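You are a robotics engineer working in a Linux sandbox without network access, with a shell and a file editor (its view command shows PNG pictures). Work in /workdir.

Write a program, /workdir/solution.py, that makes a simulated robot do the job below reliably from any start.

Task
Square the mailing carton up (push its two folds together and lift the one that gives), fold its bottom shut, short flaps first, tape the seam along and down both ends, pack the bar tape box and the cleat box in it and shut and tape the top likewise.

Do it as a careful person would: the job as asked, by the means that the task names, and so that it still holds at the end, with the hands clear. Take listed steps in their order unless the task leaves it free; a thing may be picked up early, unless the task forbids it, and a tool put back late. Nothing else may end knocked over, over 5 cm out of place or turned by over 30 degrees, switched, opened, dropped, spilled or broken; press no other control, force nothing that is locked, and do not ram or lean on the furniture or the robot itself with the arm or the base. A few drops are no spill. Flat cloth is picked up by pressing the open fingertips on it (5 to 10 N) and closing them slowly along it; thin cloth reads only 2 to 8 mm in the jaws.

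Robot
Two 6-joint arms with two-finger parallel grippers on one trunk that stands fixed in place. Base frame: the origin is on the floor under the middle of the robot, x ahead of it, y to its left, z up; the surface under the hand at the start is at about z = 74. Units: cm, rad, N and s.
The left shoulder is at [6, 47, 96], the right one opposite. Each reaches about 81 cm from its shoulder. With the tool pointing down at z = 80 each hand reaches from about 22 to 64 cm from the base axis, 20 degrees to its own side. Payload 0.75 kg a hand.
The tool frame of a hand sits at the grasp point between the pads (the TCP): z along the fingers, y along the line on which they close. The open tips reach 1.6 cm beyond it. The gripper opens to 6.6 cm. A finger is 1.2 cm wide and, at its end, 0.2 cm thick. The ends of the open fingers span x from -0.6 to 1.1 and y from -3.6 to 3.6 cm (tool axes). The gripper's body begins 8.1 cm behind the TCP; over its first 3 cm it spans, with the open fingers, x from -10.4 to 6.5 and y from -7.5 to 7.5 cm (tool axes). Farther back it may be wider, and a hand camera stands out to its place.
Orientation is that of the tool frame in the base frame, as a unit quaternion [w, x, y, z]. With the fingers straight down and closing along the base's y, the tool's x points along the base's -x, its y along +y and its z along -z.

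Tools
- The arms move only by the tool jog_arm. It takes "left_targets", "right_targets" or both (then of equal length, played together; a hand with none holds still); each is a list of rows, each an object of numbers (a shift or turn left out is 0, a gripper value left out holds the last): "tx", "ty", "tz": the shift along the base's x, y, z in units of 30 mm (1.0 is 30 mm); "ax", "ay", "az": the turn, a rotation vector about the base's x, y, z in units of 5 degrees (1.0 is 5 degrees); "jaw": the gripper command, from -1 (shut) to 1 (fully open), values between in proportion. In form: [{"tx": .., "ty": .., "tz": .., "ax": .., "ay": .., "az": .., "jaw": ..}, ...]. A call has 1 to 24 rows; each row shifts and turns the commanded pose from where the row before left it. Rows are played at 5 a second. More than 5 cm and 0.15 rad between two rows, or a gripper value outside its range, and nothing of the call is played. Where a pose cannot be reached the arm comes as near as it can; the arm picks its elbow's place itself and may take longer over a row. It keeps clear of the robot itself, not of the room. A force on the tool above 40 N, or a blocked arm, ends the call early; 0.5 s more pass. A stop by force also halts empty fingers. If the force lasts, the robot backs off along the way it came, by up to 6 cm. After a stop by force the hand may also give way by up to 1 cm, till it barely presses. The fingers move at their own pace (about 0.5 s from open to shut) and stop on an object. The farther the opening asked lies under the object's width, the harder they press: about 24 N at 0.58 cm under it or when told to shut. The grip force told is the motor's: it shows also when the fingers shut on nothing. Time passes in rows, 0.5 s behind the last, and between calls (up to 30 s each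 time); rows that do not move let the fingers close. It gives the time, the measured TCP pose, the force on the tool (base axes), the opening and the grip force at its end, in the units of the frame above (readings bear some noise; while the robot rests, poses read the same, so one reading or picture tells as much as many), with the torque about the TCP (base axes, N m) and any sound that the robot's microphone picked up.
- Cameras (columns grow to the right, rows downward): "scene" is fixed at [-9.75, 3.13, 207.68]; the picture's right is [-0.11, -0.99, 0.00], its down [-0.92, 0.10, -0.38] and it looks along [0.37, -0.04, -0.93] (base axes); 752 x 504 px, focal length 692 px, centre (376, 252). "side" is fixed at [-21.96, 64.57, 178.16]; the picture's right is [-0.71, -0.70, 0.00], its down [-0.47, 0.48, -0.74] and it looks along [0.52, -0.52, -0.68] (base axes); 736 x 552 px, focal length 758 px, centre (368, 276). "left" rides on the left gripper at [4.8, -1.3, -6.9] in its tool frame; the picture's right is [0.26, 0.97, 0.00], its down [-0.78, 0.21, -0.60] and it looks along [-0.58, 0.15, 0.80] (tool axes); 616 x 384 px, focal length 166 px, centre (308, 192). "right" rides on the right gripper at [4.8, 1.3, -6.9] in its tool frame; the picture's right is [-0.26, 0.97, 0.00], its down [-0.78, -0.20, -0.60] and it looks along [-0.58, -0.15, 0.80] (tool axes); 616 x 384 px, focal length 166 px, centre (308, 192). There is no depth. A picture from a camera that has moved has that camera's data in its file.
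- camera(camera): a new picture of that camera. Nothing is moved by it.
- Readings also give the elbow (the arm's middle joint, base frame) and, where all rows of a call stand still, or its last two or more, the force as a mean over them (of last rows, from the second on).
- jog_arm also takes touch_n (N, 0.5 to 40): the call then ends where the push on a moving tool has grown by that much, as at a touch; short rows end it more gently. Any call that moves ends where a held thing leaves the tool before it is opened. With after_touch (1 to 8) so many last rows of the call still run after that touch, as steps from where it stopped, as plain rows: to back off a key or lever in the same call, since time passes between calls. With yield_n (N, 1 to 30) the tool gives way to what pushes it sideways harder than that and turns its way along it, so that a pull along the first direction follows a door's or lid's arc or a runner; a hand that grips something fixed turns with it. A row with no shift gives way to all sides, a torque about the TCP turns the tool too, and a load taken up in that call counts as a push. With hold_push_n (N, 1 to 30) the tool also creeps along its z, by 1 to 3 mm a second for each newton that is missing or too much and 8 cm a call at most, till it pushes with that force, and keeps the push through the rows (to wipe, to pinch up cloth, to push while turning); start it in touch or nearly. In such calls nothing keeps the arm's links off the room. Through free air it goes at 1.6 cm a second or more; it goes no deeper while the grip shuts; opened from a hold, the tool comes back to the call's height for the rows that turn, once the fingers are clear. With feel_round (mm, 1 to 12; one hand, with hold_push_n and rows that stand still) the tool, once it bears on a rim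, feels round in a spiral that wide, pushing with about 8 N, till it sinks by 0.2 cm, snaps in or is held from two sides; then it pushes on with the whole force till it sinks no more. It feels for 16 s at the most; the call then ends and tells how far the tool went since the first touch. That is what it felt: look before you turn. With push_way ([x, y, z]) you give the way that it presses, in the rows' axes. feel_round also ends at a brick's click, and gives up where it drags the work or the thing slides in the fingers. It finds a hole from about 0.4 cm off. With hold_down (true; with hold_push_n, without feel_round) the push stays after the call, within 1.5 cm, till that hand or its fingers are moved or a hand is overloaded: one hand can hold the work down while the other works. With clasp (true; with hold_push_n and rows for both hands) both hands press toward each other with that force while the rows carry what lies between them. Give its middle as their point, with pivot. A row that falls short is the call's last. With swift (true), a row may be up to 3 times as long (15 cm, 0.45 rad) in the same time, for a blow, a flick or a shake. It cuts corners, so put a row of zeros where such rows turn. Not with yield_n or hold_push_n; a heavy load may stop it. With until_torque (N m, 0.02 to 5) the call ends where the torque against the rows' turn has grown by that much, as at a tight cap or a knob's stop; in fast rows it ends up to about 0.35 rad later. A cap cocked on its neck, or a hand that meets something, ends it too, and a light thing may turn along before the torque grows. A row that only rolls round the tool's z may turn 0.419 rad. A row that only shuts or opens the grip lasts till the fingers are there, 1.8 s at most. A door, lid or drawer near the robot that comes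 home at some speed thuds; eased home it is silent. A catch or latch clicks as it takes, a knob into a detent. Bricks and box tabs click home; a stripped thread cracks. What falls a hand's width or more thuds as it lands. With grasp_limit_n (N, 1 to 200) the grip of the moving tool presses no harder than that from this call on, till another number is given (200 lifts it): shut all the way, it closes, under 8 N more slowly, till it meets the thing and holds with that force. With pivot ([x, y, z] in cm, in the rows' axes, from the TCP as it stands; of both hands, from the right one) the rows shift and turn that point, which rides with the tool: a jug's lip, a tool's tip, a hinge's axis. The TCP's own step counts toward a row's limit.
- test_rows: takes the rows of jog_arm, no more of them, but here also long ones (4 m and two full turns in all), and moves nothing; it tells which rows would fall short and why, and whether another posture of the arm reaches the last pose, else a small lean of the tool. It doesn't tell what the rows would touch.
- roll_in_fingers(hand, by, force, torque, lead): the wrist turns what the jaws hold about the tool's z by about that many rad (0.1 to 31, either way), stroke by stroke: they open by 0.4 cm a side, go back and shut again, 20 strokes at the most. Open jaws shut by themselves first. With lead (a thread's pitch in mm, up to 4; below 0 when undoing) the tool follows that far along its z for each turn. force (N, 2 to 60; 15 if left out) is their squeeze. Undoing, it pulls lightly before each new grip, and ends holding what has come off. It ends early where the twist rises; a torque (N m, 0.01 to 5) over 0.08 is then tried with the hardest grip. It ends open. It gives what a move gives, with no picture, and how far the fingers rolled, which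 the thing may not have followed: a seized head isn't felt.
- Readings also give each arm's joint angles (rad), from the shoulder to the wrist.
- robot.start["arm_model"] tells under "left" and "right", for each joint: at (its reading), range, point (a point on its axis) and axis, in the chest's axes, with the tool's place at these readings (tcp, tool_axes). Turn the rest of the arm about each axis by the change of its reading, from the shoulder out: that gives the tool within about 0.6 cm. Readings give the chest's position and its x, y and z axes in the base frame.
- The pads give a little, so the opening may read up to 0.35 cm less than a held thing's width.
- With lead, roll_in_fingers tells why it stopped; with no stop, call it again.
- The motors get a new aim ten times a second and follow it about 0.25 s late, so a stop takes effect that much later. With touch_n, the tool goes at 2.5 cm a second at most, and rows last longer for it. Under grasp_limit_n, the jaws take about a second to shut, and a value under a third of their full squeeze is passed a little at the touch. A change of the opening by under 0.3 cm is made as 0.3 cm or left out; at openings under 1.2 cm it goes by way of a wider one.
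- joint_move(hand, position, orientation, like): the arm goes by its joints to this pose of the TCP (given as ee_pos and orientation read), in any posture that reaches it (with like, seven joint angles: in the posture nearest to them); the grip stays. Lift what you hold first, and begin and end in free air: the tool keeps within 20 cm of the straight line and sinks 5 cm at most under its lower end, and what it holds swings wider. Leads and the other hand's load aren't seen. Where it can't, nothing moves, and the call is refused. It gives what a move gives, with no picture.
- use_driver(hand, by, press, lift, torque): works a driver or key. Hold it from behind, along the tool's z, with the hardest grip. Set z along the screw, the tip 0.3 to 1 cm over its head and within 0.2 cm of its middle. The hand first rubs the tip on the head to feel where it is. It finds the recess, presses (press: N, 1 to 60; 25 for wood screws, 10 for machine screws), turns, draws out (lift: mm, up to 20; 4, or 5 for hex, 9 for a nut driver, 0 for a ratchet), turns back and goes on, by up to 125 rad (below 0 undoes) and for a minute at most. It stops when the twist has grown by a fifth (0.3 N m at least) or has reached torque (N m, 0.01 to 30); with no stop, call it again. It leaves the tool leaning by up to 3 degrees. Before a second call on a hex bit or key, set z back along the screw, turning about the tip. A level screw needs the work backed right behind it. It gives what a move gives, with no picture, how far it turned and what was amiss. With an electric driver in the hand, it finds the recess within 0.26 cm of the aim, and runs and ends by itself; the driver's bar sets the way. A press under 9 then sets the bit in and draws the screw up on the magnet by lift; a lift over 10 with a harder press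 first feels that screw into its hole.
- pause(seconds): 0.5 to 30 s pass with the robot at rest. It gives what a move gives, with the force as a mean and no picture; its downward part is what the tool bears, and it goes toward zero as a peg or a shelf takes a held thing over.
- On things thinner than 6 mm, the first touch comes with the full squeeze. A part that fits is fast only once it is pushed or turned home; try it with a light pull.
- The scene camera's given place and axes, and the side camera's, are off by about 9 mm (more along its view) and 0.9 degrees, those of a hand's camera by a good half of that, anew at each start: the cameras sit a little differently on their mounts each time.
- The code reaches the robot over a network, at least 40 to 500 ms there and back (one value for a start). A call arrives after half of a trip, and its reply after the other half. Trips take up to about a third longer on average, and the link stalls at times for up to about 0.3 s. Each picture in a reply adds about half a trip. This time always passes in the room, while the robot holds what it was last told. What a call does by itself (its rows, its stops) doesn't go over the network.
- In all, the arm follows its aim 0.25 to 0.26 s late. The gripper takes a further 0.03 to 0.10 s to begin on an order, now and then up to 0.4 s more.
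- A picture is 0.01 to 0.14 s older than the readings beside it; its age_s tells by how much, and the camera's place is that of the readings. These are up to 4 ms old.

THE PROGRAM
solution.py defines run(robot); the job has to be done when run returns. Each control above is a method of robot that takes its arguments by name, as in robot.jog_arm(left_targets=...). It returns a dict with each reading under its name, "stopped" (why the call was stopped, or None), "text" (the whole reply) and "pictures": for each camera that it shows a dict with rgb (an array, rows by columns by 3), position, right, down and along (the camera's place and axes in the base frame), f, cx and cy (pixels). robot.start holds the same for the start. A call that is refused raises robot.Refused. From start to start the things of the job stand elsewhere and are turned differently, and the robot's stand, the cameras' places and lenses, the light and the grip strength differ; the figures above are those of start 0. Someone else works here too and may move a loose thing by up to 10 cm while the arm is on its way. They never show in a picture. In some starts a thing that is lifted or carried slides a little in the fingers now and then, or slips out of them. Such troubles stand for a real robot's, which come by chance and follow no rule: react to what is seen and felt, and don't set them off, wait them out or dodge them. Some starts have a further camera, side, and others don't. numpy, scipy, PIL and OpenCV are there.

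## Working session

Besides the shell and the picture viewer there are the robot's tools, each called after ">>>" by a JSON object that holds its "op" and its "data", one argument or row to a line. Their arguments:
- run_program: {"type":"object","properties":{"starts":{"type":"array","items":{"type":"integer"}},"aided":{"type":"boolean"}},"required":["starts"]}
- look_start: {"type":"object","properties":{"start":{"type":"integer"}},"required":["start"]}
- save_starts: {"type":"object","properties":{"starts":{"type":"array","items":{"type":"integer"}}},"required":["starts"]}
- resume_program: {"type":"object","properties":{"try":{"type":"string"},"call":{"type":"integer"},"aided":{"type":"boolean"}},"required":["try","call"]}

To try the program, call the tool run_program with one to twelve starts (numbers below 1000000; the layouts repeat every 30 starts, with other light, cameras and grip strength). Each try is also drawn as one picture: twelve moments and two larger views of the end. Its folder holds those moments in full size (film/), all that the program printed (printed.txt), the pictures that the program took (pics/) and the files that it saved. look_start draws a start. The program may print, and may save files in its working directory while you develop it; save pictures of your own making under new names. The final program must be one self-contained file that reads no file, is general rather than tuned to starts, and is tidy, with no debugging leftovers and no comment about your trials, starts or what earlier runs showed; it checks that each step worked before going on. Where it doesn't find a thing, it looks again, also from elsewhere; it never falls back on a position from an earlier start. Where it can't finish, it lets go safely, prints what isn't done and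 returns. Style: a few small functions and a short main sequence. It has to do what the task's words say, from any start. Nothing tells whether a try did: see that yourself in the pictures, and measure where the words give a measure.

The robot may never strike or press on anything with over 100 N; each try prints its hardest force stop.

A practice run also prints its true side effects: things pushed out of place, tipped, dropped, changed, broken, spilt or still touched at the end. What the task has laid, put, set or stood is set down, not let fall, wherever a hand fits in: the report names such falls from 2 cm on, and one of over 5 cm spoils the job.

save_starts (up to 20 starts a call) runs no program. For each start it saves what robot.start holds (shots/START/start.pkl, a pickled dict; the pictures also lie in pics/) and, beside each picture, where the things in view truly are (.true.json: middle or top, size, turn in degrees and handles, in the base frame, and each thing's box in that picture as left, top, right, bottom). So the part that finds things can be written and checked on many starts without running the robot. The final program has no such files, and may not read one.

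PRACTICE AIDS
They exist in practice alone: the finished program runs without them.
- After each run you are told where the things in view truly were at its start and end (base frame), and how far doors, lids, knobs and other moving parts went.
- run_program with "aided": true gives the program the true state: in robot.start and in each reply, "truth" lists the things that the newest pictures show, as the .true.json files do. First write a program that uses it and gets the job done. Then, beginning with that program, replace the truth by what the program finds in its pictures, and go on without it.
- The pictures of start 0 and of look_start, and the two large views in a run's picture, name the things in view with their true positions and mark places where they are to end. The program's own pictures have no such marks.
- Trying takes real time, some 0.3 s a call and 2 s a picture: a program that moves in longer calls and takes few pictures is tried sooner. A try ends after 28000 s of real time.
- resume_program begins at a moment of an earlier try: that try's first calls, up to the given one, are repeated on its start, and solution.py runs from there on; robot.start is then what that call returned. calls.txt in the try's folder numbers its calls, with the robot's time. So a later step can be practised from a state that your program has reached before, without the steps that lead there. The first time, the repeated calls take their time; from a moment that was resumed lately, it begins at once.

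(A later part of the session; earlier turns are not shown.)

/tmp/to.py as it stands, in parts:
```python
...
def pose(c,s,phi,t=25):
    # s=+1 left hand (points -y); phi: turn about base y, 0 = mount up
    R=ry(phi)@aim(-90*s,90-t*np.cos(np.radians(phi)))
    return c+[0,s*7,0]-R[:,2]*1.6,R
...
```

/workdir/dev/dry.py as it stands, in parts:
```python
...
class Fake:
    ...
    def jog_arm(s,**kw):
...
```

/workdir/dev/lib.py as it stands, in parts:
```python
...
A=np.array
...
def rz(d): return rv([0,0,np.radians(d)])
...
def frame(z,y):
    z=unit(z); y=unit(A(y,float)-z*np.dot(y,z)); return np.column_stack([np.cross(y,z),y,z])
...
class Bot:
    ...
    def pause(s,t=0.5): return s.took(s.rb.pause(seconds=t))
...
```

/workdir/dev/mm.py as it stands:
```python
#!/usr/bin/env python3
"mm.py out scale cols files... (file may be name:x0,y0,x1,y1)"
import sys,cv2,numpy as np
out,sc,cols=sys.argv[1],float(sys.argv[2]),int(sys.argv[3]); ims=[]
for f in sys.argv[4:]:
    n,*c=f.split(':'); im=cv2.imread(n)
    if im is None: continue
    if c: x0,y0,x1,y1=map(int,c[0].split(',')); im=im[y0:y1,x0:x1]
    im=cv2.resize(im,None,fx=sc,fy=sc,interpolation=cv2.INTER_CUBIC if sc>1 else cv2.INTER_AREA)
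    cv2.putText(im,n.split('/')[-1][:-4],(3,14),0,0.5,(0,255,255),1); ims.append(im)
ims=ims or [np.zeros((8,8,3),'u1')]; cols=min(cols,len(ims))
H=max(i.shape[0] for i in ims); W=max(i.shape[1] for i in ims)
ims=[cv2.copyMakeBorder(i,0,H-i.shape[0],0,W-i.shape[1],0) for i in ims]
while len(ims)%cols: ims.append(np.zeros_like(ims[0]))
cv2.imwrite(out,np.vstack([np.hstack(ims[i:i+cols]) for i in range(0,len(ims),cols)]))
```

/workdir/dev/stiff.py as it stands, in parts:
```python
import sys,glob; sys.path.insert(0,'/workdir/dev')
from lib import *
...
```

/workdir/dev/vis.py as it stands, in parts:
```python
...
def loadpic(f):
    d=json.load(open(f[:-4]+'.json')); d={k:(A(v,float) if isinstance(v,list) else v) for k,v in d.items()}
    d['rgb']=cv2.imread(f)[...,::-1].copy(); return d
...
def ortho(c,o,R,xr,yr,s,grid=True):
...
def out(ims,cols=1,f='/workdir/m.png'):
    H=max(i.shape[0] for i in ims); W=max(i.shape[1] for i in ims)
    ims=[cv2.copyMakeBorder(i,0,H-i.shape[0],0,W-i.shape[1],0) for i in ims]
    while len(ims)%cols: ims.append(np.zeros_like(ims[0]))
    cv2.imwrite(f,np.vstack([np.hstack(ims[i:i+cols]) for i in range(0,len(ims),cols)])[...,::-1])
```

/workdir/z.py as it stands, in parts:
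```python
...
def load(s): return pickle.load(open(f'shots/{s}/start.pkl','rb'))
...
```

```bash
cd /workdir
cat > /tmp/o.py <<'E'
import sys; sys.path.insert(0,'/workdir/dev')
from vis import *
ims=[]
for s in range(30):
    c=loadpic(f'/workdir/shots/{s}/pics/000_scene.png'); S=2.4
    im=ortho(c,A([0,0,74.]),rz(-90),(-50,75),(10,80),S,False)
    P=lambda x,y:(int((-y+50)*S),int((80-x)*S))
    cv2.rectangle(im,P(32,30),P(58,-66),(0,255,255),1); cv2.putText(im,str(s),(3,14),0,0.5,(0,255,0),2)
    ims.append(im)
out(ims,5)
E
python3 /tmp/o.py
```

```text
(no output)
```

View /workdir/m.png

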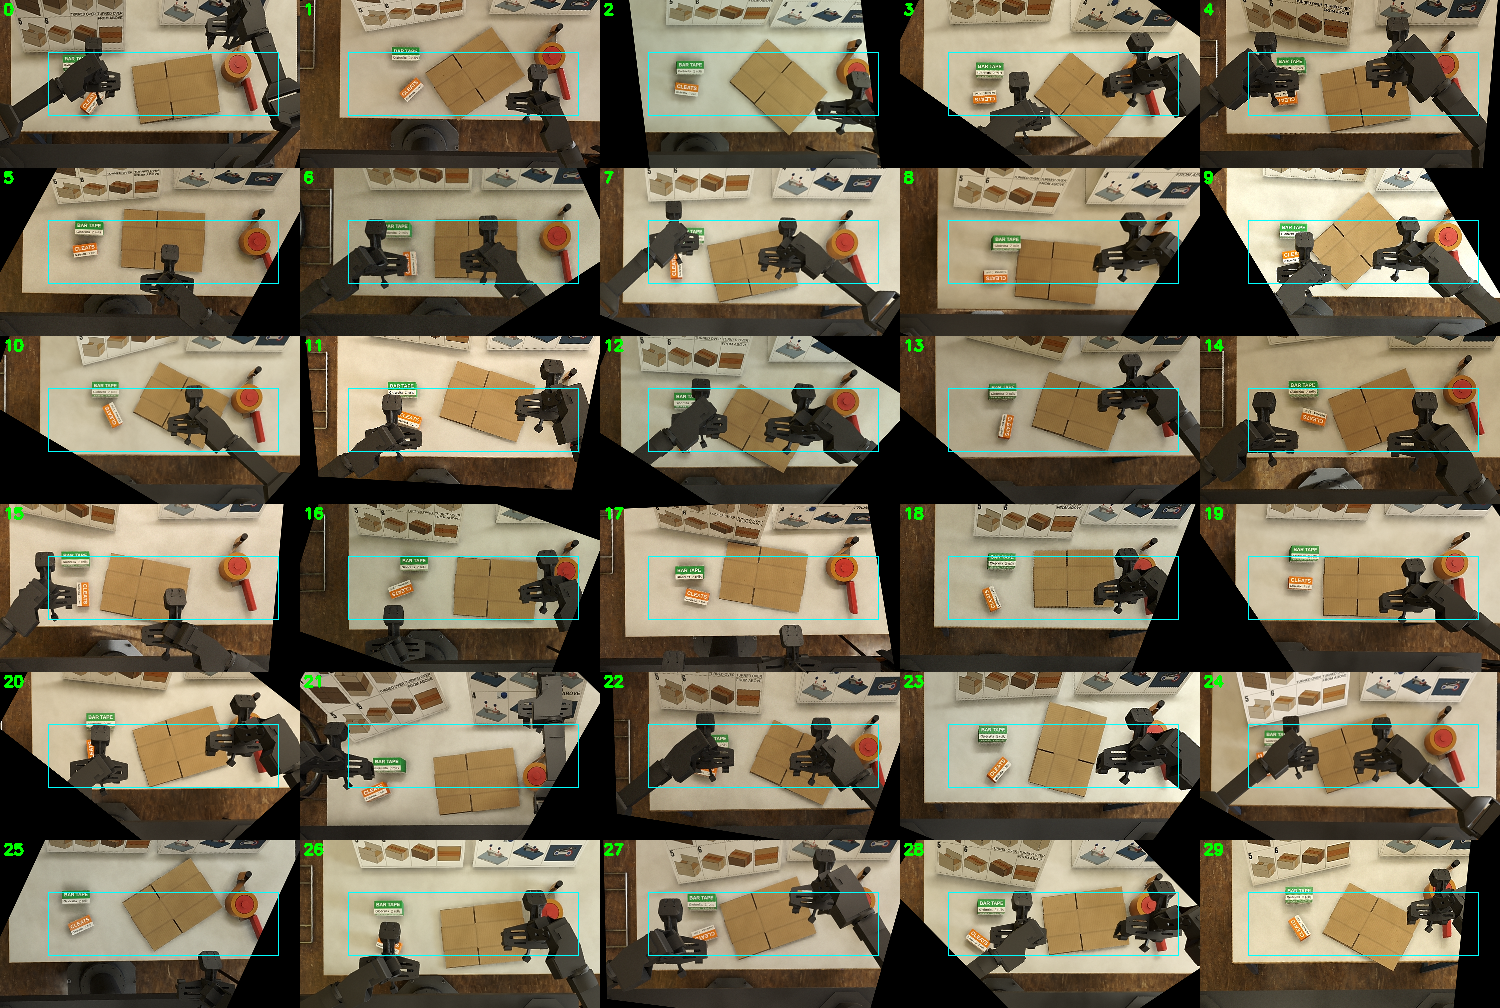

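```bash
cd /workdir; cat > /tmp/o.py <<'E'
import sys; sys.path.insert(0,'/workdir/dev')
from vis import *
ims=[]
for s in (2,5,17,19,23,8,25,28):
    c=loadpic(f'/workdir/shots/{s}/pics/000_scene.png')
    T={t['name']:t for t in json.load(open(f'/workdir/shots/{s}/pics/000_scene.true.json'))['things']}
    for n in('bar tape box','cleat box'):
        t=T[n]; o=A(t['centre']); o[2]=t['foot_top_z'][1]
        ims.append(ortho(c,o,rz(t['yaw']),(-9,9),(-6,6),15,False))
out(ims,4)
E
python3 /tmp/o.py; python3 dev/mm.py m2.png 1 2 shots/6/pics/000_left.png shots/7/pics/000_left.png shots/20/pics/000_left.png shots/18/pics/000_right.png
```

```text
(no output)
```

View /workdir/m.png

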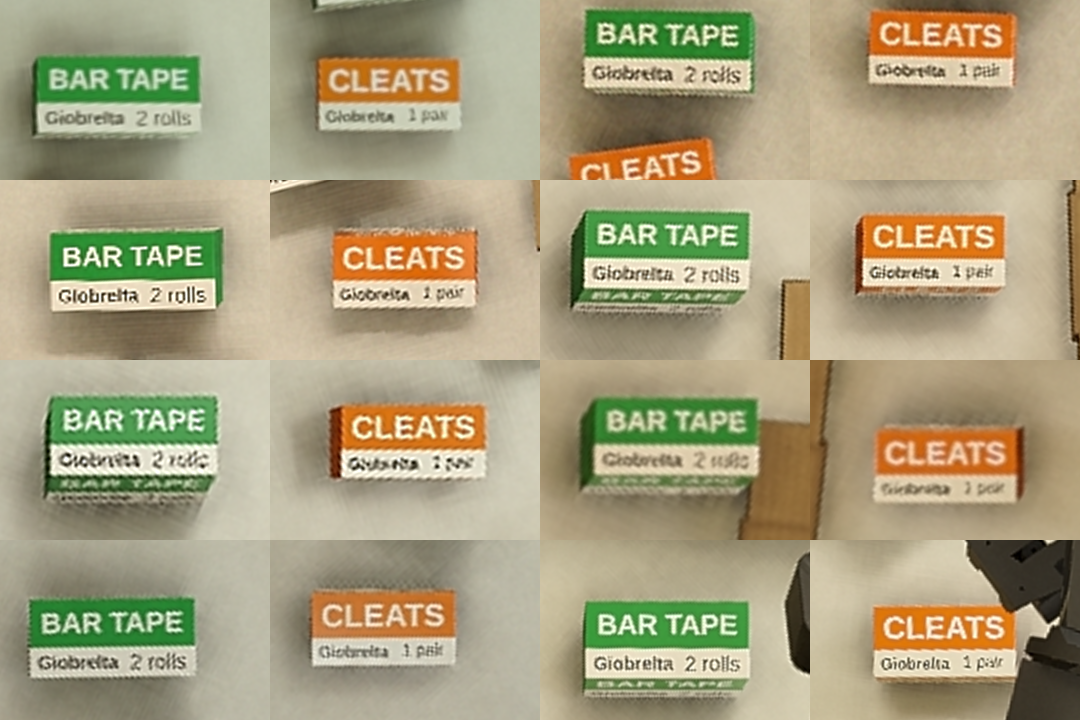

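View /workdir/m2.png

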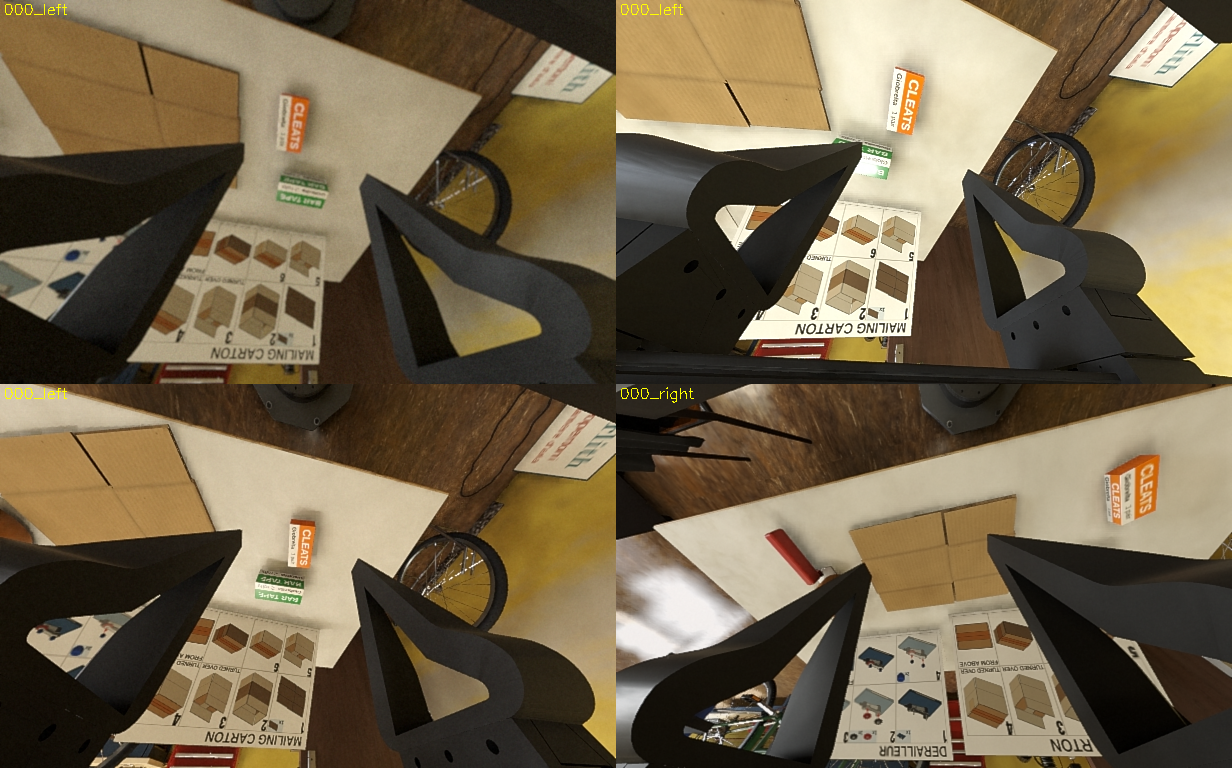

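```bash
mkdir -p /workdir/src; cd /workdir/src; cat > a_base.py <<'E'
"""Squares a flat mailing carton up, tapes its bottom, packs two boxes and tapes its top.

Units are cm, N and degrees, in the robot's base frame. In a carton's own frame x runs
along the seam, y across it and z up from the table.
"""
from typing import NamedTuple

import cv2
import numpy as np
from scipy.optimize import minimize
from scipy.spatial.transform import Rotation

TABLE = 74.0
LENGTH, WIDTH, DEPTH, BOARD = 20.0, 14.0, 10.1, 0.35
LONG_FLAP, SHORT_FLAP = 7.0, 6.6
RIM = {"bottom": 17.15, "top": 10.35}       # height of the walls' upper edge with that end up
BOXES = {"bar tape box": (11.0, 5.2, 5.0), "cleat box": (9.5, 4.8, 3.0)}
ROLLER = np.array([14.15, -5.05, 0.0])      # in the gun's frame: x to the nose, z across it
HANDLE = np.array([-5.5, -1.73, 0.0])
GUN_MIDDLE = 2.9                            # height of that frame while the gun lies
OPEN, SHUT, FINGERTIP = 6.6, 0.0, 1.6
SIDES = {"left": 1, "right": -1}
X, Y, Z = np.eye(3)


class Trouble(Exception):
    """A step did not go as it should."""


def require(condition, complaint):
    if not condition:
        raise Trouble(complaint)


# ---------------------------------------------------------------- geometry

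def vec(*numbers):
    return np.array(numbers, float)


def sin(degrees):
    return np.sin(np.radians(degrees))


def cos(degrees):
    return np.cos(np.radians(degrees))


def wrap(angle, period=360):
    return (angle + period / 2) % period - period / 2


def exp(rotation_vector):
    return Rotation.from_rotvec(rotation_vector).as_matrix()


def log(rotation):
    return Rotation.from_matrix(rotation).as_rotvec()


def turn(axis, degrees):
    return exp(axis * np.radians(degrees))


def pointing(heading, tilt, roll=0):
    """Tool axes whose fingers lean from straight down by tilt towards the heading."""
    return turn(Z, heading) @ turn(Y, -tilt) @ np.diag([-1.0, 1.0, -1.0]) @ turn(Z, roll)


class Spot(NamedTuple):
    """Where a thing stands on the table."""
    x: float
    y: float
    yaw: float

    def at(self, x=0.0, y=0.0, z=0.0):
        return vec(self.x, self.y, TABLE) + self.way(x, y, z)

    def way(self, x=0.0, y=0.0, z=0.0):
        return turn(Z, self.yaw) @ vec(x, y, z)

    def moved(self, x=0.0, y=0.0):
        return Spot(*self.at(x, y)[:2], self.yaw)

    def towards(self, other, share):
        return Spot(*(vec(*self) + share * (vec(*other) - vec(*self))))

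    def near(self, other, distance, angle):
        return np.hypot(self.x - other.x, self.y - other.y) < distance and abs(wrap(self.yaw - other.yaw)) < angle


class Aim(NamedTuple):
    """A tool pose, with the jaws' opening and the force that the hand is to put on the work."""
    p: np.ndarray
    R: np.ndarray
    jaws: float = None
    push: np.ndarray = np.zeros(3)

    def by(self, shift):
        return self._replace(p=self.p + shift)


def tips(point, R, jaws=None, push=np.zeros(3), x=0.0, y=0.0):
    """The aim that brings the fingers' end, or a place x, y on it, to the point."""
    return Aim(point - R @ vec(x, y, FINGERTIP), R, jaws, push)


# ---------------------------------------------------------------- moving

class Arm:
    """One arm's kinematics, and the lead that its soft, sticking joints need."""
    JOINTS = [0, 1, 3, 4, 5, 6]
    STIFFNESS = vec(68, 200, 300, 26, 75, 22) * 100      # N cm / rad
    STICTION = vec(4.5, 9.5, 6.5, 3, 1.5, 1.5) / 1000     # rad

    def __init__(self, model, chest):
        self.rest, self.limits, points, axes = (np.array(model[key], float)[self.JOINTS]
                                                for key in ("at", "range", "point", "axis"))
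        self.points = points + chest
        self.axes = axes / np.linalg.norm(axes, axis=1, keepdims=True)
        self.tool = vec(*model["tcp"]) + chest
        self.tool_axes = Rotation.from_matrix(np.transpose(model["tool_axes"])).as_matrix()

    def forward(self, q):
        """Tool position, tool axes and Jacobian at the joint angles q."""
        R, shift, points, axes = np.eye(3), np.zeros(3), [], []
        for point, axis, joint in zip(self.points, self.axes, exp(self.axes * (q - self.rest)[:, None])):
            points.append(R @ point + shift)
            axes.append(R @ axis)
            shift, R = shift + R @ (point - joint @ point), R @ joint
        p = R @ self.tool + shift
        return p, R @ self.tool_axes, np.vstack([np.cross(axes, p - points).T, np.transpose(axes)])

    def inverse(self, aim, q):
        """Joint angles for the aim, sought from q on, and how far they leave the tool off it."""
        weights = vec(1, 1, 1, 20, 20, 20)
        for _ in range(50):
            p, R, J = self.forward(q)
            error, J = weights * np.r_[aim.p - p, log(aim.R @ R.T)], weights[:, None] * J
            if np.linalg.norm(error) < 0.02:
                break
            step = np.linalg.solve(J.T @ J + np.eye(6), J.T @ error)
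            q = np.clip(q + step * min(1, 0.3 / np.abs(step).max()), *self.limits.T)
        return q, np.linalg.norm(error)

    def posture(self, aim, q):
        """The joint angles for the aim that are the handiest to get to from q."""
        found = []
        for wrist in [q[3:]] + [(0, bend, roll) for bend in (1.2, -0.6) for roll in (-2, 0, 2)]:
            goal, error = self.inverse(aim, np.r_[q[:3], wrist])
            if error < 0.1:
                if np.abs(goal - q).max() < 0.7:
                    return goal
                found.append(goal)
        require(found, "a place is out of the arm's reach")
        return min(found, key=lambda g: np.abs(g - q)[3:] @ (1.5, 1, 0.5) + 3 * (g[4] * q[4] < 0) + abs(g[3]))

    def lead(self, aim, q, slip):
        """How far the command has to be ahead of the tool, as a shift and a rotation vector."""
        J = self.forward(q)[2]
        return J @ (self.STICTION * slip + J[:3].T @ aim.push / self.STIFFNESS)

    def reset(self):
        """Takes note that the command has been set to the measured pose."""
        self.aim = self.command = self.pose
        self.slip, self.bias = np.zeros(6), np.zeros(6)

    def anchor(self):
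        """Makes the measured pose the aim, so that the next move makes up for what it is off."""
        self.aim = self.aim._replace(p=self.pose.p, R=self.pose.R, jaws=None)
        gap = np.r_[self.command.p - self.aim.p, log(self.command.R @ self.aim.R.T)]
        self.bias = gap - self.lead(self.aim, self.q, self.slip)

    def rows(self, aims):
        """One row of jog_arm for each aim, each with the state that it leaves."""
        q, slip, last = self.inverse(self.aim, self.q)[0], self.slip, self.command
        for aim in aims:
            goal, error = self.inverse(aim, q)
            require(error < 0.6, "a way is out of the arm's reach")
            q, slip = goal, np.clip(slip + (goal - q) / 0.002, -1, 1)
            lead = self.lead(aim, q, slip) + self.bias
            command = Aim(aim.p + lead[:3], exp(lead[3:]) @ aim.R)
            numbers = np.r_[(command.p - last.p) / 3, np.degrees(log(command.R @ last.R.T)) / 5]
            row = dict(zip(("tx", "ty", "tz", "ax", "ay", "az"), numbers.tolist()))
            if aim.jaws is not None:
                row["jaw"] = float(2 * aim.jaws / OPEN - 1)
            last = command
            yield row, (aim, command, slip)


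def between(start, goal, share):
    return Aim(start.p + share * (goal.p - start.p), exp(share * log(goal.R @ start.R.T)) @ start.R,
               goal.jaws, start.push + share * (goal.push - start.push))


def listed(aims):
    return aims if isinstance(aims, list) else [aims]


class Rig:
    """Both arms, moved along straight lines between aims."""

    def __init__(self, robot):
        self.robot = robot
        chest = vec(*robot.start["chest position"])
        self.arms = {hand: Arm(robot.start["arm_model"][hand], chest) for hand in SIDES}
        self.left, self.right = self.arms["left"], self.arms["right"]
        self.read(robot.start)
        for arm in self.arms.values():
            arm.reset()

    def read(self, reply):
        for hand, arm in self.arms.items():
            w, x, y, z = reply[hand + "_orientation"]
            arm.pose = Aim(vec(*reply[hand + "_ee_pos"]), Rotation.from_quat([x, y, z, w]).as_matrix())
            arm.q = vec(*reply[hand + "_joint angles"])[Arm.JOINTS]
            arm.torque = vec(*reply[hand + "_wrist_torque"])
            arm.opening = reply[hand + "_grip_width"]

    def wait(self, seconds):
        self.read(self.robot.pause(seconds=seconds))

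    def move(self, step=3.0, swing=6.0, rest=0, limit=None, **ways):
        """Takes the named hands through their aims together, by at most step and swing a row."""
        ways = {hand: [self.arms[hand].aim] + listed(aims) for hand, aims in ways.items()}
        paths = {hand: [] for hand in ways}
        for i in range(1, max(map(len, ways.values()))):
            legs = {hand: (way + way[-1:] * i)[i - 1:i + 1] for hand, way in ways.items()}
            count = int(max(np.linalg.norm(b.p - a.p) / step + 0.99 for a, b in legs.values()))
            count = max(1, count, *(int(np.linalg.norm(log(b.R @ a.R.T)) / np.radians(swing) + 0.99)
                                    for a, b in legs.values()))
            for hand, leg in legs.items():
                paths[hand] += [between(*leg, (k + 1) / count) for k in range(count)]
        plans = {hand: list(self.arms[hand].rows(path + path[-1:] * rest)) for hand, path in paths.items()}
        options = {} if limit is None else {"grasp_limit_n": limit}
        while all(plans.values()):
            self.play({hand: plan[:24] for hand, plan in plans.items()}, options)
            plans = {hand: plan[24:] for hand, plan in plans.items()}

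    def play(self, plans, options):
        targets = {hand + "_targets": [row for row, _ in plan] for hand, plan in plans.items()}
        try:
            reply = self.robot.jog_arm(**targets, **options)
        except self.robot.Refused as refusal:
            raise Trouble(f"a move was refused: {refusal}")
        self.read(reply)
        for hand, plan in plans.items():
            arm = self.arms[hand]
            arm.aim, arm.command, arm.slip = plan[-1][1]
        if reply["stopped"]:
            for arm in self.arms.values():
                arm.reset()
            raise Trouble("an arm ran into something")

    def fly(self, step=3.5, swing=6.5, **ways):
        """A move through free air, in which the wrists turn the way round that their joints allow."""
        paths = {hand: [] for hand in ways}
        for hand, aims in ways.items():
            arm = self.arms[hand]
            last, q = arm.aim, arm.q
            for aim in listed(aims):
                goal = arm.posture(aim, q)
                for share in (0.25, 0.5, 0.75):
                    point = between(last, aim, share)
                    if np.abs(goal - q).max() > 0.7:
                        point = point._replace(R=arm.forward(q + share * (goal - q))[1])
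                    paths[hand].append(point)
                paths[hand].append(aim)
                last, q = aim, goal
        self.move(step, swing, **paths)
        for hand in ways:
            self.arms[hand].anchor()

    def shift(self, hand, by, step=2.0):
        self.move(step, **{hand: self.arms[hand].aim.by(by)._replace(jaws=None, push=np.zeros(3))})

    def grip(self, hand, jaws, limit=200):
        self.move(rest=4, limit=limit, **{hand: self.arms[hand].aim._replace(jaws=jaws)})
        return self.arms[hand].opening

    def stand_back(self, hands=tuple(SIDES)):
        """Takes the hands up and aside, out of the scene camera's view of the work."""
        ways = {}
        for hand in hands:
            aim, side = self.arms[hand].aim, SIDES[hand]
            ways[hand] = [Aim(aim.p + vec(0, 3 * side, np.clip(102 - aim.p[2], 0, 14)), aim.R),
                          Aim(vec(30, 40 * side, 103), pointing(-25 * side, 10))]
        self.fly(**ways)
E
cat > c_job.py <<'E'


# ---------------------------------------------------------------- the job

def both(aims):
    """Ways for the two hands from a function of the hand's side, +1 or -1."""
    return {hand: aims(side) for hand, side in SIDES.items()}


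class Job:
    def __init__(self, robot):
        self.rig = Rig(robot)
        self.eye = Eye(robot)
        self.boxes = {}
        self.carton = self.gun = self.gun_home = self.front = None

    # ---- getting ready

    def survey(self):
        self.rig.fly(**both(lambda side: Aim(vec(12, 20 * side, 104), pointing(-78 * side, 0), OPEN)))
        self.front, self.carton, self.gun, self.boxes = self.eye.survey()
        self.gun_home = self.gun
        self.flat_place = Spot(max(43.5, self.front + 15.5), -9, -90)
        self.short_place = Spot(max(40, self.front + 10), 0, 90)
        self.long_place = Spot(max(40, self.front + 10), -13, 180)

    def take_box(self, name):
        """Lifts a box with the left hand; tells where its middle then is in the tool's axes."""
        rig, height = self.rig, BOXES[name][2]
        for hover in (9, 3):
            box = self.boxes[name]
            R = pointing(wrap(box.yaw + 35, 180) - 35, 0)
            rig.fly(left=tips(box.at(z=height + hover), R, OPEN))
            self.boxes[name] = box = self.eye.box(name, box)
        rig.move(1.5, left=tips(box.at(z=height - 1.6), R))
        opening = rig.grip("left", SHUT, limit=12)
        require(abs(opening - BOXES[name][1]) < 0.7, f"the {name} is not in the hand")
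        held = R.T @ (box.at(z=height / 2) - rig.left.pose.p) * (1, 0, 1)
        rig.shift("left", 8 * Z)
        return held

    def park_box(self, name, place):
        rig, R = self.rig, pointing(0, 0)
        held = self.take_box(name)
        down = Aim(place.at(z=BOXES[name][2] / 2) - R @ held, R)
        rig.fly(left=down.by(7 * Z))
        rig.move(1.5, left=down)
        rig.grip("left", OPEN)
        rig.shift("left", 9 * Z)
        self.boxes[name] = self.eye.box(name, place)

    def clear_table(self):
        self.rig.stand_back()
        for name, place in (("cleat box", Spot(37, 27, 0)), ("bar tape box", Spot(50, 27, 0))):
            self.park_box(name, place)
        self.rig.stand_back(["left"])

    # ---- squaring the carton up

    def slide_flat(self, goal):
        """Shifts the flat carton under the right hand's fingertips."""
        R = pointing(45, 0)
        start, end = (tips(Spot(spot.x, spot.y, self.carton.yaw).at(6, 0, 1.0), R, OPEN)
                      for spot in (self.carton, goal))
        self.rig.fly(right=start.by(5 * Z))
        self.rig.move(1.2, right=[start, start._replace(push=-7 * Z), end._replace(push=-7 * Z), end.by(4 * Z)])
        self.rig.stand_back(["right"])

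    def turn_flat(self, goal):
        """Turns the flat carton under a fingertip of each hand."""
        angle = np.clip(goal.yaw - self.carton.yaw, -42, 42)

        def aim(side, share, lift=0.0, push=0):
            heading = 90 + angle * (share - 0.5)
            middle = self.carton.towards(goal, share).at(z=1.0 + lift)
            R = turn(Z, angle * (share - 0.5)) @ pointing(-90 * side, 5)
            return tips(middle + 10 * side * vec(cos(heading), sin(heading), 0), R, SHUT, -push * Z)

        self.rig.fly(**both(lambda side: aim(side, 0, 5)))
        self.rig.move(1.0, **both(lambda side: [aim(side, 0)] + [aim(side, s, push=6) for s in (0, 0.33, 0.67, 1)]
                                  + [aim(side, 1, 4)]))
        self.rig.stand_back()

    def lay_flat_straight(self):
        turning_place = Spot(39, -4, -90)
        for _ in range(8):
            self.carton = self.eye.flat(self.carton)
            if abs(self.carton.yaw + 90) > 7:
                if self.carton.near(turning_place, 3, 180):
                    self.turn_flat(turning_place)
                else:
                    self.slide_flat(turning_place)
            elif not self.carton.near(self.flat_place, 1.5, 180):
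                self.slide_flat(self.flat_place)
            else:
                return
        raise Trouble("the flat carton does not come to its place")

    def loosen(self, front):
        """Holds the lower layer down by its longer flap and lifts the right fold off its dead point."""
        rig = self.rig
        pin_axes, wedge_axes = pointing(front.yaw + 90, 48, 90), pointing(front.yaw + 180, 50, -90)

        def pin(y, z):
            return tips(front.at(0, y, z), pin_axes, OPEN, y=-3.5 * np.sign(pin_axes[2, 1]))

        def wedge(x, z):
            return tips(front.at(x, -10.8, z), wedge_axes, OPEN, y=-3.5 * np.sign(wedge_axes[2, 1]))

        rig.fly(left=[pin(-12, 14), pin(-13.6, 3)], right=[wedge(26, 14), wedge(26, 3)])
        rig.move(0.5, rest=2, left=pin(-13.6, -1.3), right=wedge(26, -0.3))
        table = rig.left.pose.p[2]
        rig.fly(0.8, left=pin(-13.6, 2))
        for y in (-13.4, -13.2, -13, -12.7, -12.4, -12, -11.6, -11.2):
            aim = pin(y, 0)
            aim.p[2] = rig.left.aim.p[2] + 0.7 * (table + 0.65 - rig.left.pose.p[2])
            rig.move(0.4, left=aim)
        rig.shift("left", front.way(0, 0.3, -1.3), 0.4)
        require(0.12 < rig.left.pose.p[2] - table < 0.7, "the finger is not on the lower flap")
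        rig.move(0.7, right=[wedge(22.6, 0), wedge(22.1, 1.2), wedge(21.1, 5.2)])
        rig.wait(2)
        rig.move(1.0, right=[wedge(22.3, 1.5), wedge(26, 1.5)])
        rig.fly(left=[rig.left.aim.by(front.way(0, -2, 2)), pin(-12, 14).by(front.way(-5))], right=wedge(27, 10))

    def push_folds(self, front):
        """Pushes the right fold towards the left one and up, till the walls stand upright."""
        rig = self.rig

        def fold(angle, push):
            z, R = BOARD + WIDTH * sin(angle), pointing(front.yaw, np.clip(0.35 * (angle - 20), 0, 20))
            point = front.at(LENGTH / 2 + BOARD + WIDTH * cos(angle) - push, 0, z)
            return tips(point + R[:, 2] * min(2.5, z - 0.7), R, OPEN, x=0.7)

        stop = tips(front.at(-11.5, 0, -0.5), pointing(front.yaw, 42), OPEN, x=0.6)
        rig.fly(left=stop.by(4.5 * Z), right=fold(5, -1.8).by(4 * Z))
        rig.move(1.0, left=stop, right=fold(5, -1.8))
        rig.move(0.8, right=[fold(5, 2.2), fold(15, 2), fold(30, 1.2), fold(45, 0.3)])
        rig.move(0.8, right=[fold(angle, 0) for angle in (60, 75, 88)])
        rig.move(1.2, right=[fold(65, 0), fold(45, -2), fold(45, -3).by(6 * Z)])

    def overbend_walls(self, front):
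        """Bends the corners well past square, so that they spring back to about square."""
        rig, R = self.rig, pointing(front.yaw + 180, 22, -90)

        def fold(angle, out=0.0, up=0.0):
            point = front.at(LENGTH / 2 + BOARD + WIDTH * cos(angle) + out, 0, BOARD + WIDTH * sin(angle) + up)
            return tips(point + 2.7 * R[:, 2], R, OPEN, y=-3.3 * np.sign(R[2, 1]))

        rig.fly(right=fold(46, 2.5, 5))
        rig.move(0.8, right=[fold(40, 1), fold(60, 0, -0.3), fold(75, 0, -0.3), fold(88, 0, -1.2)])
        rig.shift("left", front.way(-16, 0, 9), 3)
        rig.move(0.8, right=[fold(100, 0, -1), fold(115, 0, -0.7), fold(128, 0, -0.7), fold(142, 0, -0.7)])
        rig.wait(2)
        rig.move(1.2, right=[fold(125), fold(108, 0, 0.5), fold(90, 0, 1), fold(72, 2, 5)])

    def square_up(self):
        self.lay_flat_straight()
        front = self.carton.moved(-WIDTH / 2)
        self.loosen(front)
        self.push_folds(front)
        self.overbend_walls(front)
        self.rig.stand_back()
        self.carton, angle = self.eye.lying(front)
        require(abs(angle - 90) < 15, "the carton is not square")

    def stand_up(self):
        """Takes the lying carton by a bottom flap and stands it on its top flaps."""
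        rig, lying = self.rig, self.carton
        R, point = pointing(lying.yaw + 125, 90, -90), lying.at(3, -10.7, WIDTH + 0.4)
        rig.fly(right=[Aim(vec(28, -22, 100), pointing(lying.yaw + 125, 60, -90), OPEN), Aim(point - 6 * R[:, 2], R)])
        rig.move(1.5, right=Aim(point, R))
        require(rig.grip("right", SHUT) > 0.1, "the flap is not in the hand")
        goal = self.short_place._replace(y=-2, yaw=-90)
        edge, middle = lying.at(0, DEPTH / 2 + LONG_FLAP), lying.at(z=WIDTH / 2 + 0.2)
        path = []
        for angle in range(10, 91, 10):
            late = max(0, angle - 40) / 50
            tip = turn(lying.way(-1), angle)
            spin = turn(Z, late * (goal.yaw - lying.yaw)) @ tip
            centre = lying.towards(goal, angle / 90).at(z=(tip @ (middle - edge))[2] + 2 * late)
            path.append(Aim(centre + spin @ (point - middle), spin @ R))
        rig.move(2.0, right=path)
        rig.shift("right", -2 * Z, 0.7)
        rig.grip("right", 3.3)
        rig.shift("right", 6 * Z)
        rig.stand_back(["right"])
        self.carton = self.eye.standing(goal._replace(yaw=90), "bottom")

    # ---- shutting an end

    def swing(self, end, goal):
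        """Carries the carton to a place by one of its upright long flaps."""
        rig = self.rig
        for _ in range(3):
            if self.carton.near(goal, 2.5, 7):
                return

            def aim(spot, lift):
                return Aim(spot.at(-4, WIDTH / 2, RIM[end] + 5.5 + lift), pointing(spot.yaw, 10, 180))

            rig.fly(right=aim(self.carton, 5)._replace(jaws=4.5))
            rig.move(1.5, right=aim(self.carton, 0))
            require(rig.grip("right", SHUT) > 0.1, "the flap is not in the hand")
            rig.move(1.5, right=[aim(self.carton.towards(goal, share), 1.5) for share in np.linspace(0, 1, 7)])
            rig.move(0.7, right=aim(goal, 0))
            rig.grip("right", 3.3)
            rig.shift("right", 5 * Z)
            rig.stand_back(["right"])
            self.carton = self.eye.standing(goal, end)
        raise Trouble("the carton does not come to its place")

    def fold_short_flaps(self, end):
        """Folds both short flaps in at once and pinches them far past level, so that they stay level."""
        self.swing(end, self.short_place)
        rig, carton = self.rig, self.carton

        def way(*points, jaws=OPEN):
            def aims(side):
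                R = turn(carton.way(0, 1), 8 * side) @ pointing(carton.yaw - 90, 15)
                return [tips(carton.at(side * (LENGTH / 2 - inward), -2.5, RIM[end] + z), R, jaws)
                        for inward, z in points]
            return both(aims)

        rig.fly(**way((-6, 10)))
        rig.move(1.0, **way((-6, 4.8), (-1.5, 4.6), (0.8, 3), (1, 0), (1, -3.4)))
        rig.move(rest=3, limit=200, **way((0.7, -3.4), jaws=2.0))
        rig.wait(3)
        rig.move(rest=2, **way((1, -3.4)))
        rig.move(2.0, **way((1, 3), (0, 10)))
        rig.stand_back()
        self.carton = self.eye.standing(carton, end)

    def holding(self, end, x, y, z, push=0):
        """The left hand's aim with its nearer fingertip over the carton."""
        R = pointing(-64, 52)
        return tips(self.carton.at(-x, -y, RIM[end] + 0.25 + z), R, OPEN, -push * Z, y=-3.3 * np.sign(R[0, 1]))

    def fold_long_flaps(self, end):
        """Folds both long flaps in at once and leaves a left finger on them, across the seam."""
        self.swing(end, self.long_place)
        rig, carton = self.rig, self.carton

        def right(x, y, z):
            return tips(carton.at(-x, y, RIM[end] + 0.25 + z), pointing(carton.yaw - 100, 40), SHUT)

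        arc = [(WIDTH / 2 - 5.3 * sin(a) - 0.3 * cos(a), 5.3 * cos(a) - 0.3 * sin(a)) for a in (20, 40, 60)]
        arc.append((2.5, 0.3))
        rig.fly(left=[self.holding(end, -4, 15, 12), self.holding(end, -4, 10, 5.3)],
                right=[right(-4, 11, 12), right(-4, 10, 5.3)])
        rig.move(1.0, left=[self.holding(end, -4, *p) for p in arc], right=[right(-4, *p) for p in arc])
        rig.move(1.0, right=right(-1, 3.5, -1))
        rig.move(1.0, left=[self.holding(end, -5, 1, 0.5), self.holding(end, -5.5, -1.7, 0.3),
                            self.holding(end, -5.5, -1.7, 0, push=16)])
        rig.move(right=[right(-1, 5, 3), right(-2, 12, 12)])
        rig.stand_back(["right"])
        self.carton = self.eye.shut(carton, end)

    # ---- the tape gun

    def take_gun(self):
        """Lifts the gun by its handle, so that it hangs nose down with the handle's end against the hand."""
        rig = self.rig
        for hover in (12, 5):
            R = pointing(self.gun.yaw + 180, 0)
            rig.fly(right=Aim(self.gun.at(*HANDLE[:2], GUN_MIDDLE + 1.1 + hover), R, OPEN))
            self.gun = self.eye.gun(self.gun)
        R = pointing(self.gun.yaw + 180, 0)
        grasp = Aim(self.gun.at(*HANDLE[:2], GUN_MIDDLE + 1.1), R)
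        rig.move(1.2, right=grasp)
        require(1.7 < rig.grip("right", SHUT) < 2.7, "the gun is not in the hand")
        rig.move(2.0, right=[grasp.by(self.gun.way(12 * (1 - cos(a)), 0, 21 * sin(a))) for a in range(15, 91, 15)])
        rig.shift("right", 6 * Z)
        lifted = rig.right.aim
        rig.move(swing=3.5, rest=2, right=[lifted._replace(R=R @ turn(Y, 15)), lifted])

    def put_gun_back(self):
        rig, home = self.rig, self.gun_home
        grasp = Aim(home.at(*HANDLE[:2], GUN_MIDDLE + 1.4), pointing(home.yaw + 180, 0))
        rig.fly(2, 4.5, right=grasp.by(home.way(9, 0, 24)))
        rig.move(1.5, rest=2, right=[grasp.by(home.way(20 * (1 - cos(a)), 0, 20 * sin(a))) for a in range(60, -1, -12)])
        rig.grip("right", OPEN)
        rig.shift("right", 10 * Z)
        self.gun = self.eye.gun(home)

    def rolling(self, end, x, z, pitch):
        """The right hand's aim with the roller x beyond the carton's middle and z above its lid."""
        along, across = self.carton.way(-1), self.carton.way(0, -1)
        gun = turn(along, GUN_LEAN) @ np.column_stack([cos(pitch) * Z + sin(pitch) * along,
                                                       sin(pitch) * Z - cos(pitch) * along, -across])
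        roller, axes = self.held_gun
        R = gun @ axes.T
        return Aim(self.carton.at(-x, 0, RIM[end] + 0.25 + z) - R @ roller, R)

    def tape(self, end):
        rig = self.rig

        def roll(*points):
            rig.move(1.0, 3.0, rest=2, right=[self.rolling(end, *point) for point in points])

        self.take_gun()
        self.held_gun = self.eye.held_gun(rig.right.pose)
        rig.shift("right", vec(-3, 4, RIM[end] - 4))
        rig.fly(2, 4.5, right=self.rolling(end, 13, 5, 165))
        self.held_gun = self.eye.held_gun(rig.right.pose)
        roll((14.5, 3, 168), (14.5, -5.5, 168))
        roll((8.0, -5.5, 168))
        roll((8.0, -0.9, 166))
        roll((8.7, 0.6, 165), (7.5, -0.4, 163))
        roll((2, -0.6, 160))
        rig.move(1.5, left=[self.holding(end, -5.5, -1.7, 2), self.holding(end, -1, 5, 2),
                            self.holding(end, -1, 5, 0, push=18)])
        roll((-6, -0.6, 150))
        roll((-9.5, -1.9, 135), (-11.5, -2.1, 128), (-12.5, -1.9, 122))
        roll((-9, 0, 120), (-7, 0, 120))
        roll((-6.5, -5.5, 120))
        roll((-10, -6, 140), (-12, -6, 155))
        roll((-18, -3, 155), (-18, 5, 160))
        self.put_gun_back()
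        rig.stand_back()
        self.carton = self.eye.shut(self.carton, end)

    def shut(self, end):
        self.fold_long_flaps(end)
        self.tape(end)

    # ---- turning over and packing

    def turn_over(self):
        """Clasps the carton between the hands' fingertips and rolls it over."""
        rig, start = self.rig, self.carton._replace(yaw=wrap(self.carton.yaw, 180))
        goal, middle = self.long_place._replace(yaw=0), (RIM["bottom"] + 0.25) / 2

        def way(*points):
            def aim(side, share, lift, gap, push=0):
                spot = start.towards(goal, share)
                R = turn(Z, spot.yaw) @ turn(X, -3 * side) @ turn(Y, 270 - 180 * share) @ pointing(-90 * side, 90)
                point = spot.at(0, side * (WIDTH / 2 + 0.2 + gap), middle + lift)
                return tips(point, R, 2.0, spot.way(0, -side * push))
            return both(lambda side: [aim(side, *point) for point in points])

        rig.fly(**way((0, 14, 8), (0, 3, 3)))
        rig.move(0.8, **way((0, 0.4, 1.5), (0, 0.4, 0), (0, 0.4, 0, 7)))
        rig.move(1.5, **way(*[(share, 6, 0, 7) for share in np.linspace(0, 1, 13)]))
        rig.move(0.8, **way((1, 0.2, 0, 7), (1, 0.2, 0), (1, 1, 3)))
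        rig.move(**way((1, 14, 8)))
        rig.stand_back()
        self.carton = self.eye.standing(self.long_place, "top")

    def pack_box(self, name, floor):
        """Sets a box down across the carton's middle, where the short flaps clear it."""
        rig, height = self.rig, BOXES[name][2]
        held = self.take_box(name)

    def pack(self):
        self.swing("top", self.short_place)


GUN_LEAN = 3


def steps(job):
    return [("survey", job.survey), ("clear", job.clear_table), ("square", job.square_up), ("stand", job.stand_up),
            ("short1", lambda: job.fold_short_flaps("bottom")), ("long1", lambda: job.fold_long_flaps("bottom")),
            ("tape1", lambda: job.tape("bottom")),
            ("over", job.turn_over), ("pack", job.pack),
            ("short2", lambda: job.fold_short_flaps("top")), ("long2", lambda: job.fold_long_flaps("top")),
            ("tape2", lambda: job.tape("top"))]
E
cd /workdir; python3 -c "
import pickle; s=pickle.load(open('shots/0/start.pkl','rb')); print([k for k in s]); print(s['chest position'])
for i in range(30):
    s=pickle.load(open(f'shots/{i}/start.pkl','rb')); print(i,s['chest position'],s['left_ee_pos'],s['right_ee_pos'],s['left_orientation'][1:3],s['right_orientation'][1:3]) if i%3==0 else 0
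"
```

```text
['stopped', 'text', 'time_s', 'left_ee_pos', 'left_orientation', 'left_force', 'left_wrist_torque', 'left_grip_width', 'left_finger_force', 'left_joint angles', 'left_elbow', 'right_ee_pos', 'right_orientation', 'right_force', 'right_wrist_torque', 'right_grip_width', 'right_finger_force', 'right_joint angles', 'right_elbow', 'chest position', 'chest axes', 'pictures', 'arm_model']
[0.01, 0.01, 96.01]
0 [0.01, 0.01, 96.01] [27.81, 8.17, 107.09] [46.69, -33.26, 101.02] [0.002, 1.0] [0.0, 1.0]
3 [0.01, -0.0, 96.0] [28.61, 4.37, 105.52] [38.48, -24.93, 105.08] [0.003, 1.0] [0.003, 1.0]
6 [-0.01, 0.0, 96.0] [34.34, 8.02, 101.68] [35.78, -21.53, 100.64] [0.003, 1.0] [-0.002, 1.0]
9 [-0.01, -0.01, 96.01] [33.48, 11.24, 98.58] [38.37, -16.27, 96.86] [0.002, 1.0] [-0.003, 1.0]
12 [-0.0, 0.03, 96.01] [33.87, 10.01, 100.2] [32.16, -14.66, 102.43] [0.002, 1.0] [-0.002, 1.0]
15 [0.01, -0.02, 96.0] [36.38, 20.65, 102.78] [26.41, -11.81, 107.22] [0.001, 1.0] [-0.002, 1.0]
18 [0.01, 0.02, 96.0] [36.43, 66.78, 104.35] [35.03, -22.71, 102.18] [-0.002, 1.0] [-0.002, 1.0]
21 [0.01, -0.0, 96.0] [33.88, 9.98, 97.18] [49.84, -46.86, 96.52] [0.003, 1.0] [0.0, 1.0]
24 [-0.0, -0.01, 96.02] [33.19, 12.13, 102.67] [32.91, -12.82, 103.06] [0.001, 1.0] [-0.002, 1.0]
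27 [0.01, -0.0, 95.98] [27.89, 7.83, 105.23] [41.77, -28.68, 98.96] [0.002, 1.0] [-0.002, 1.0]
```

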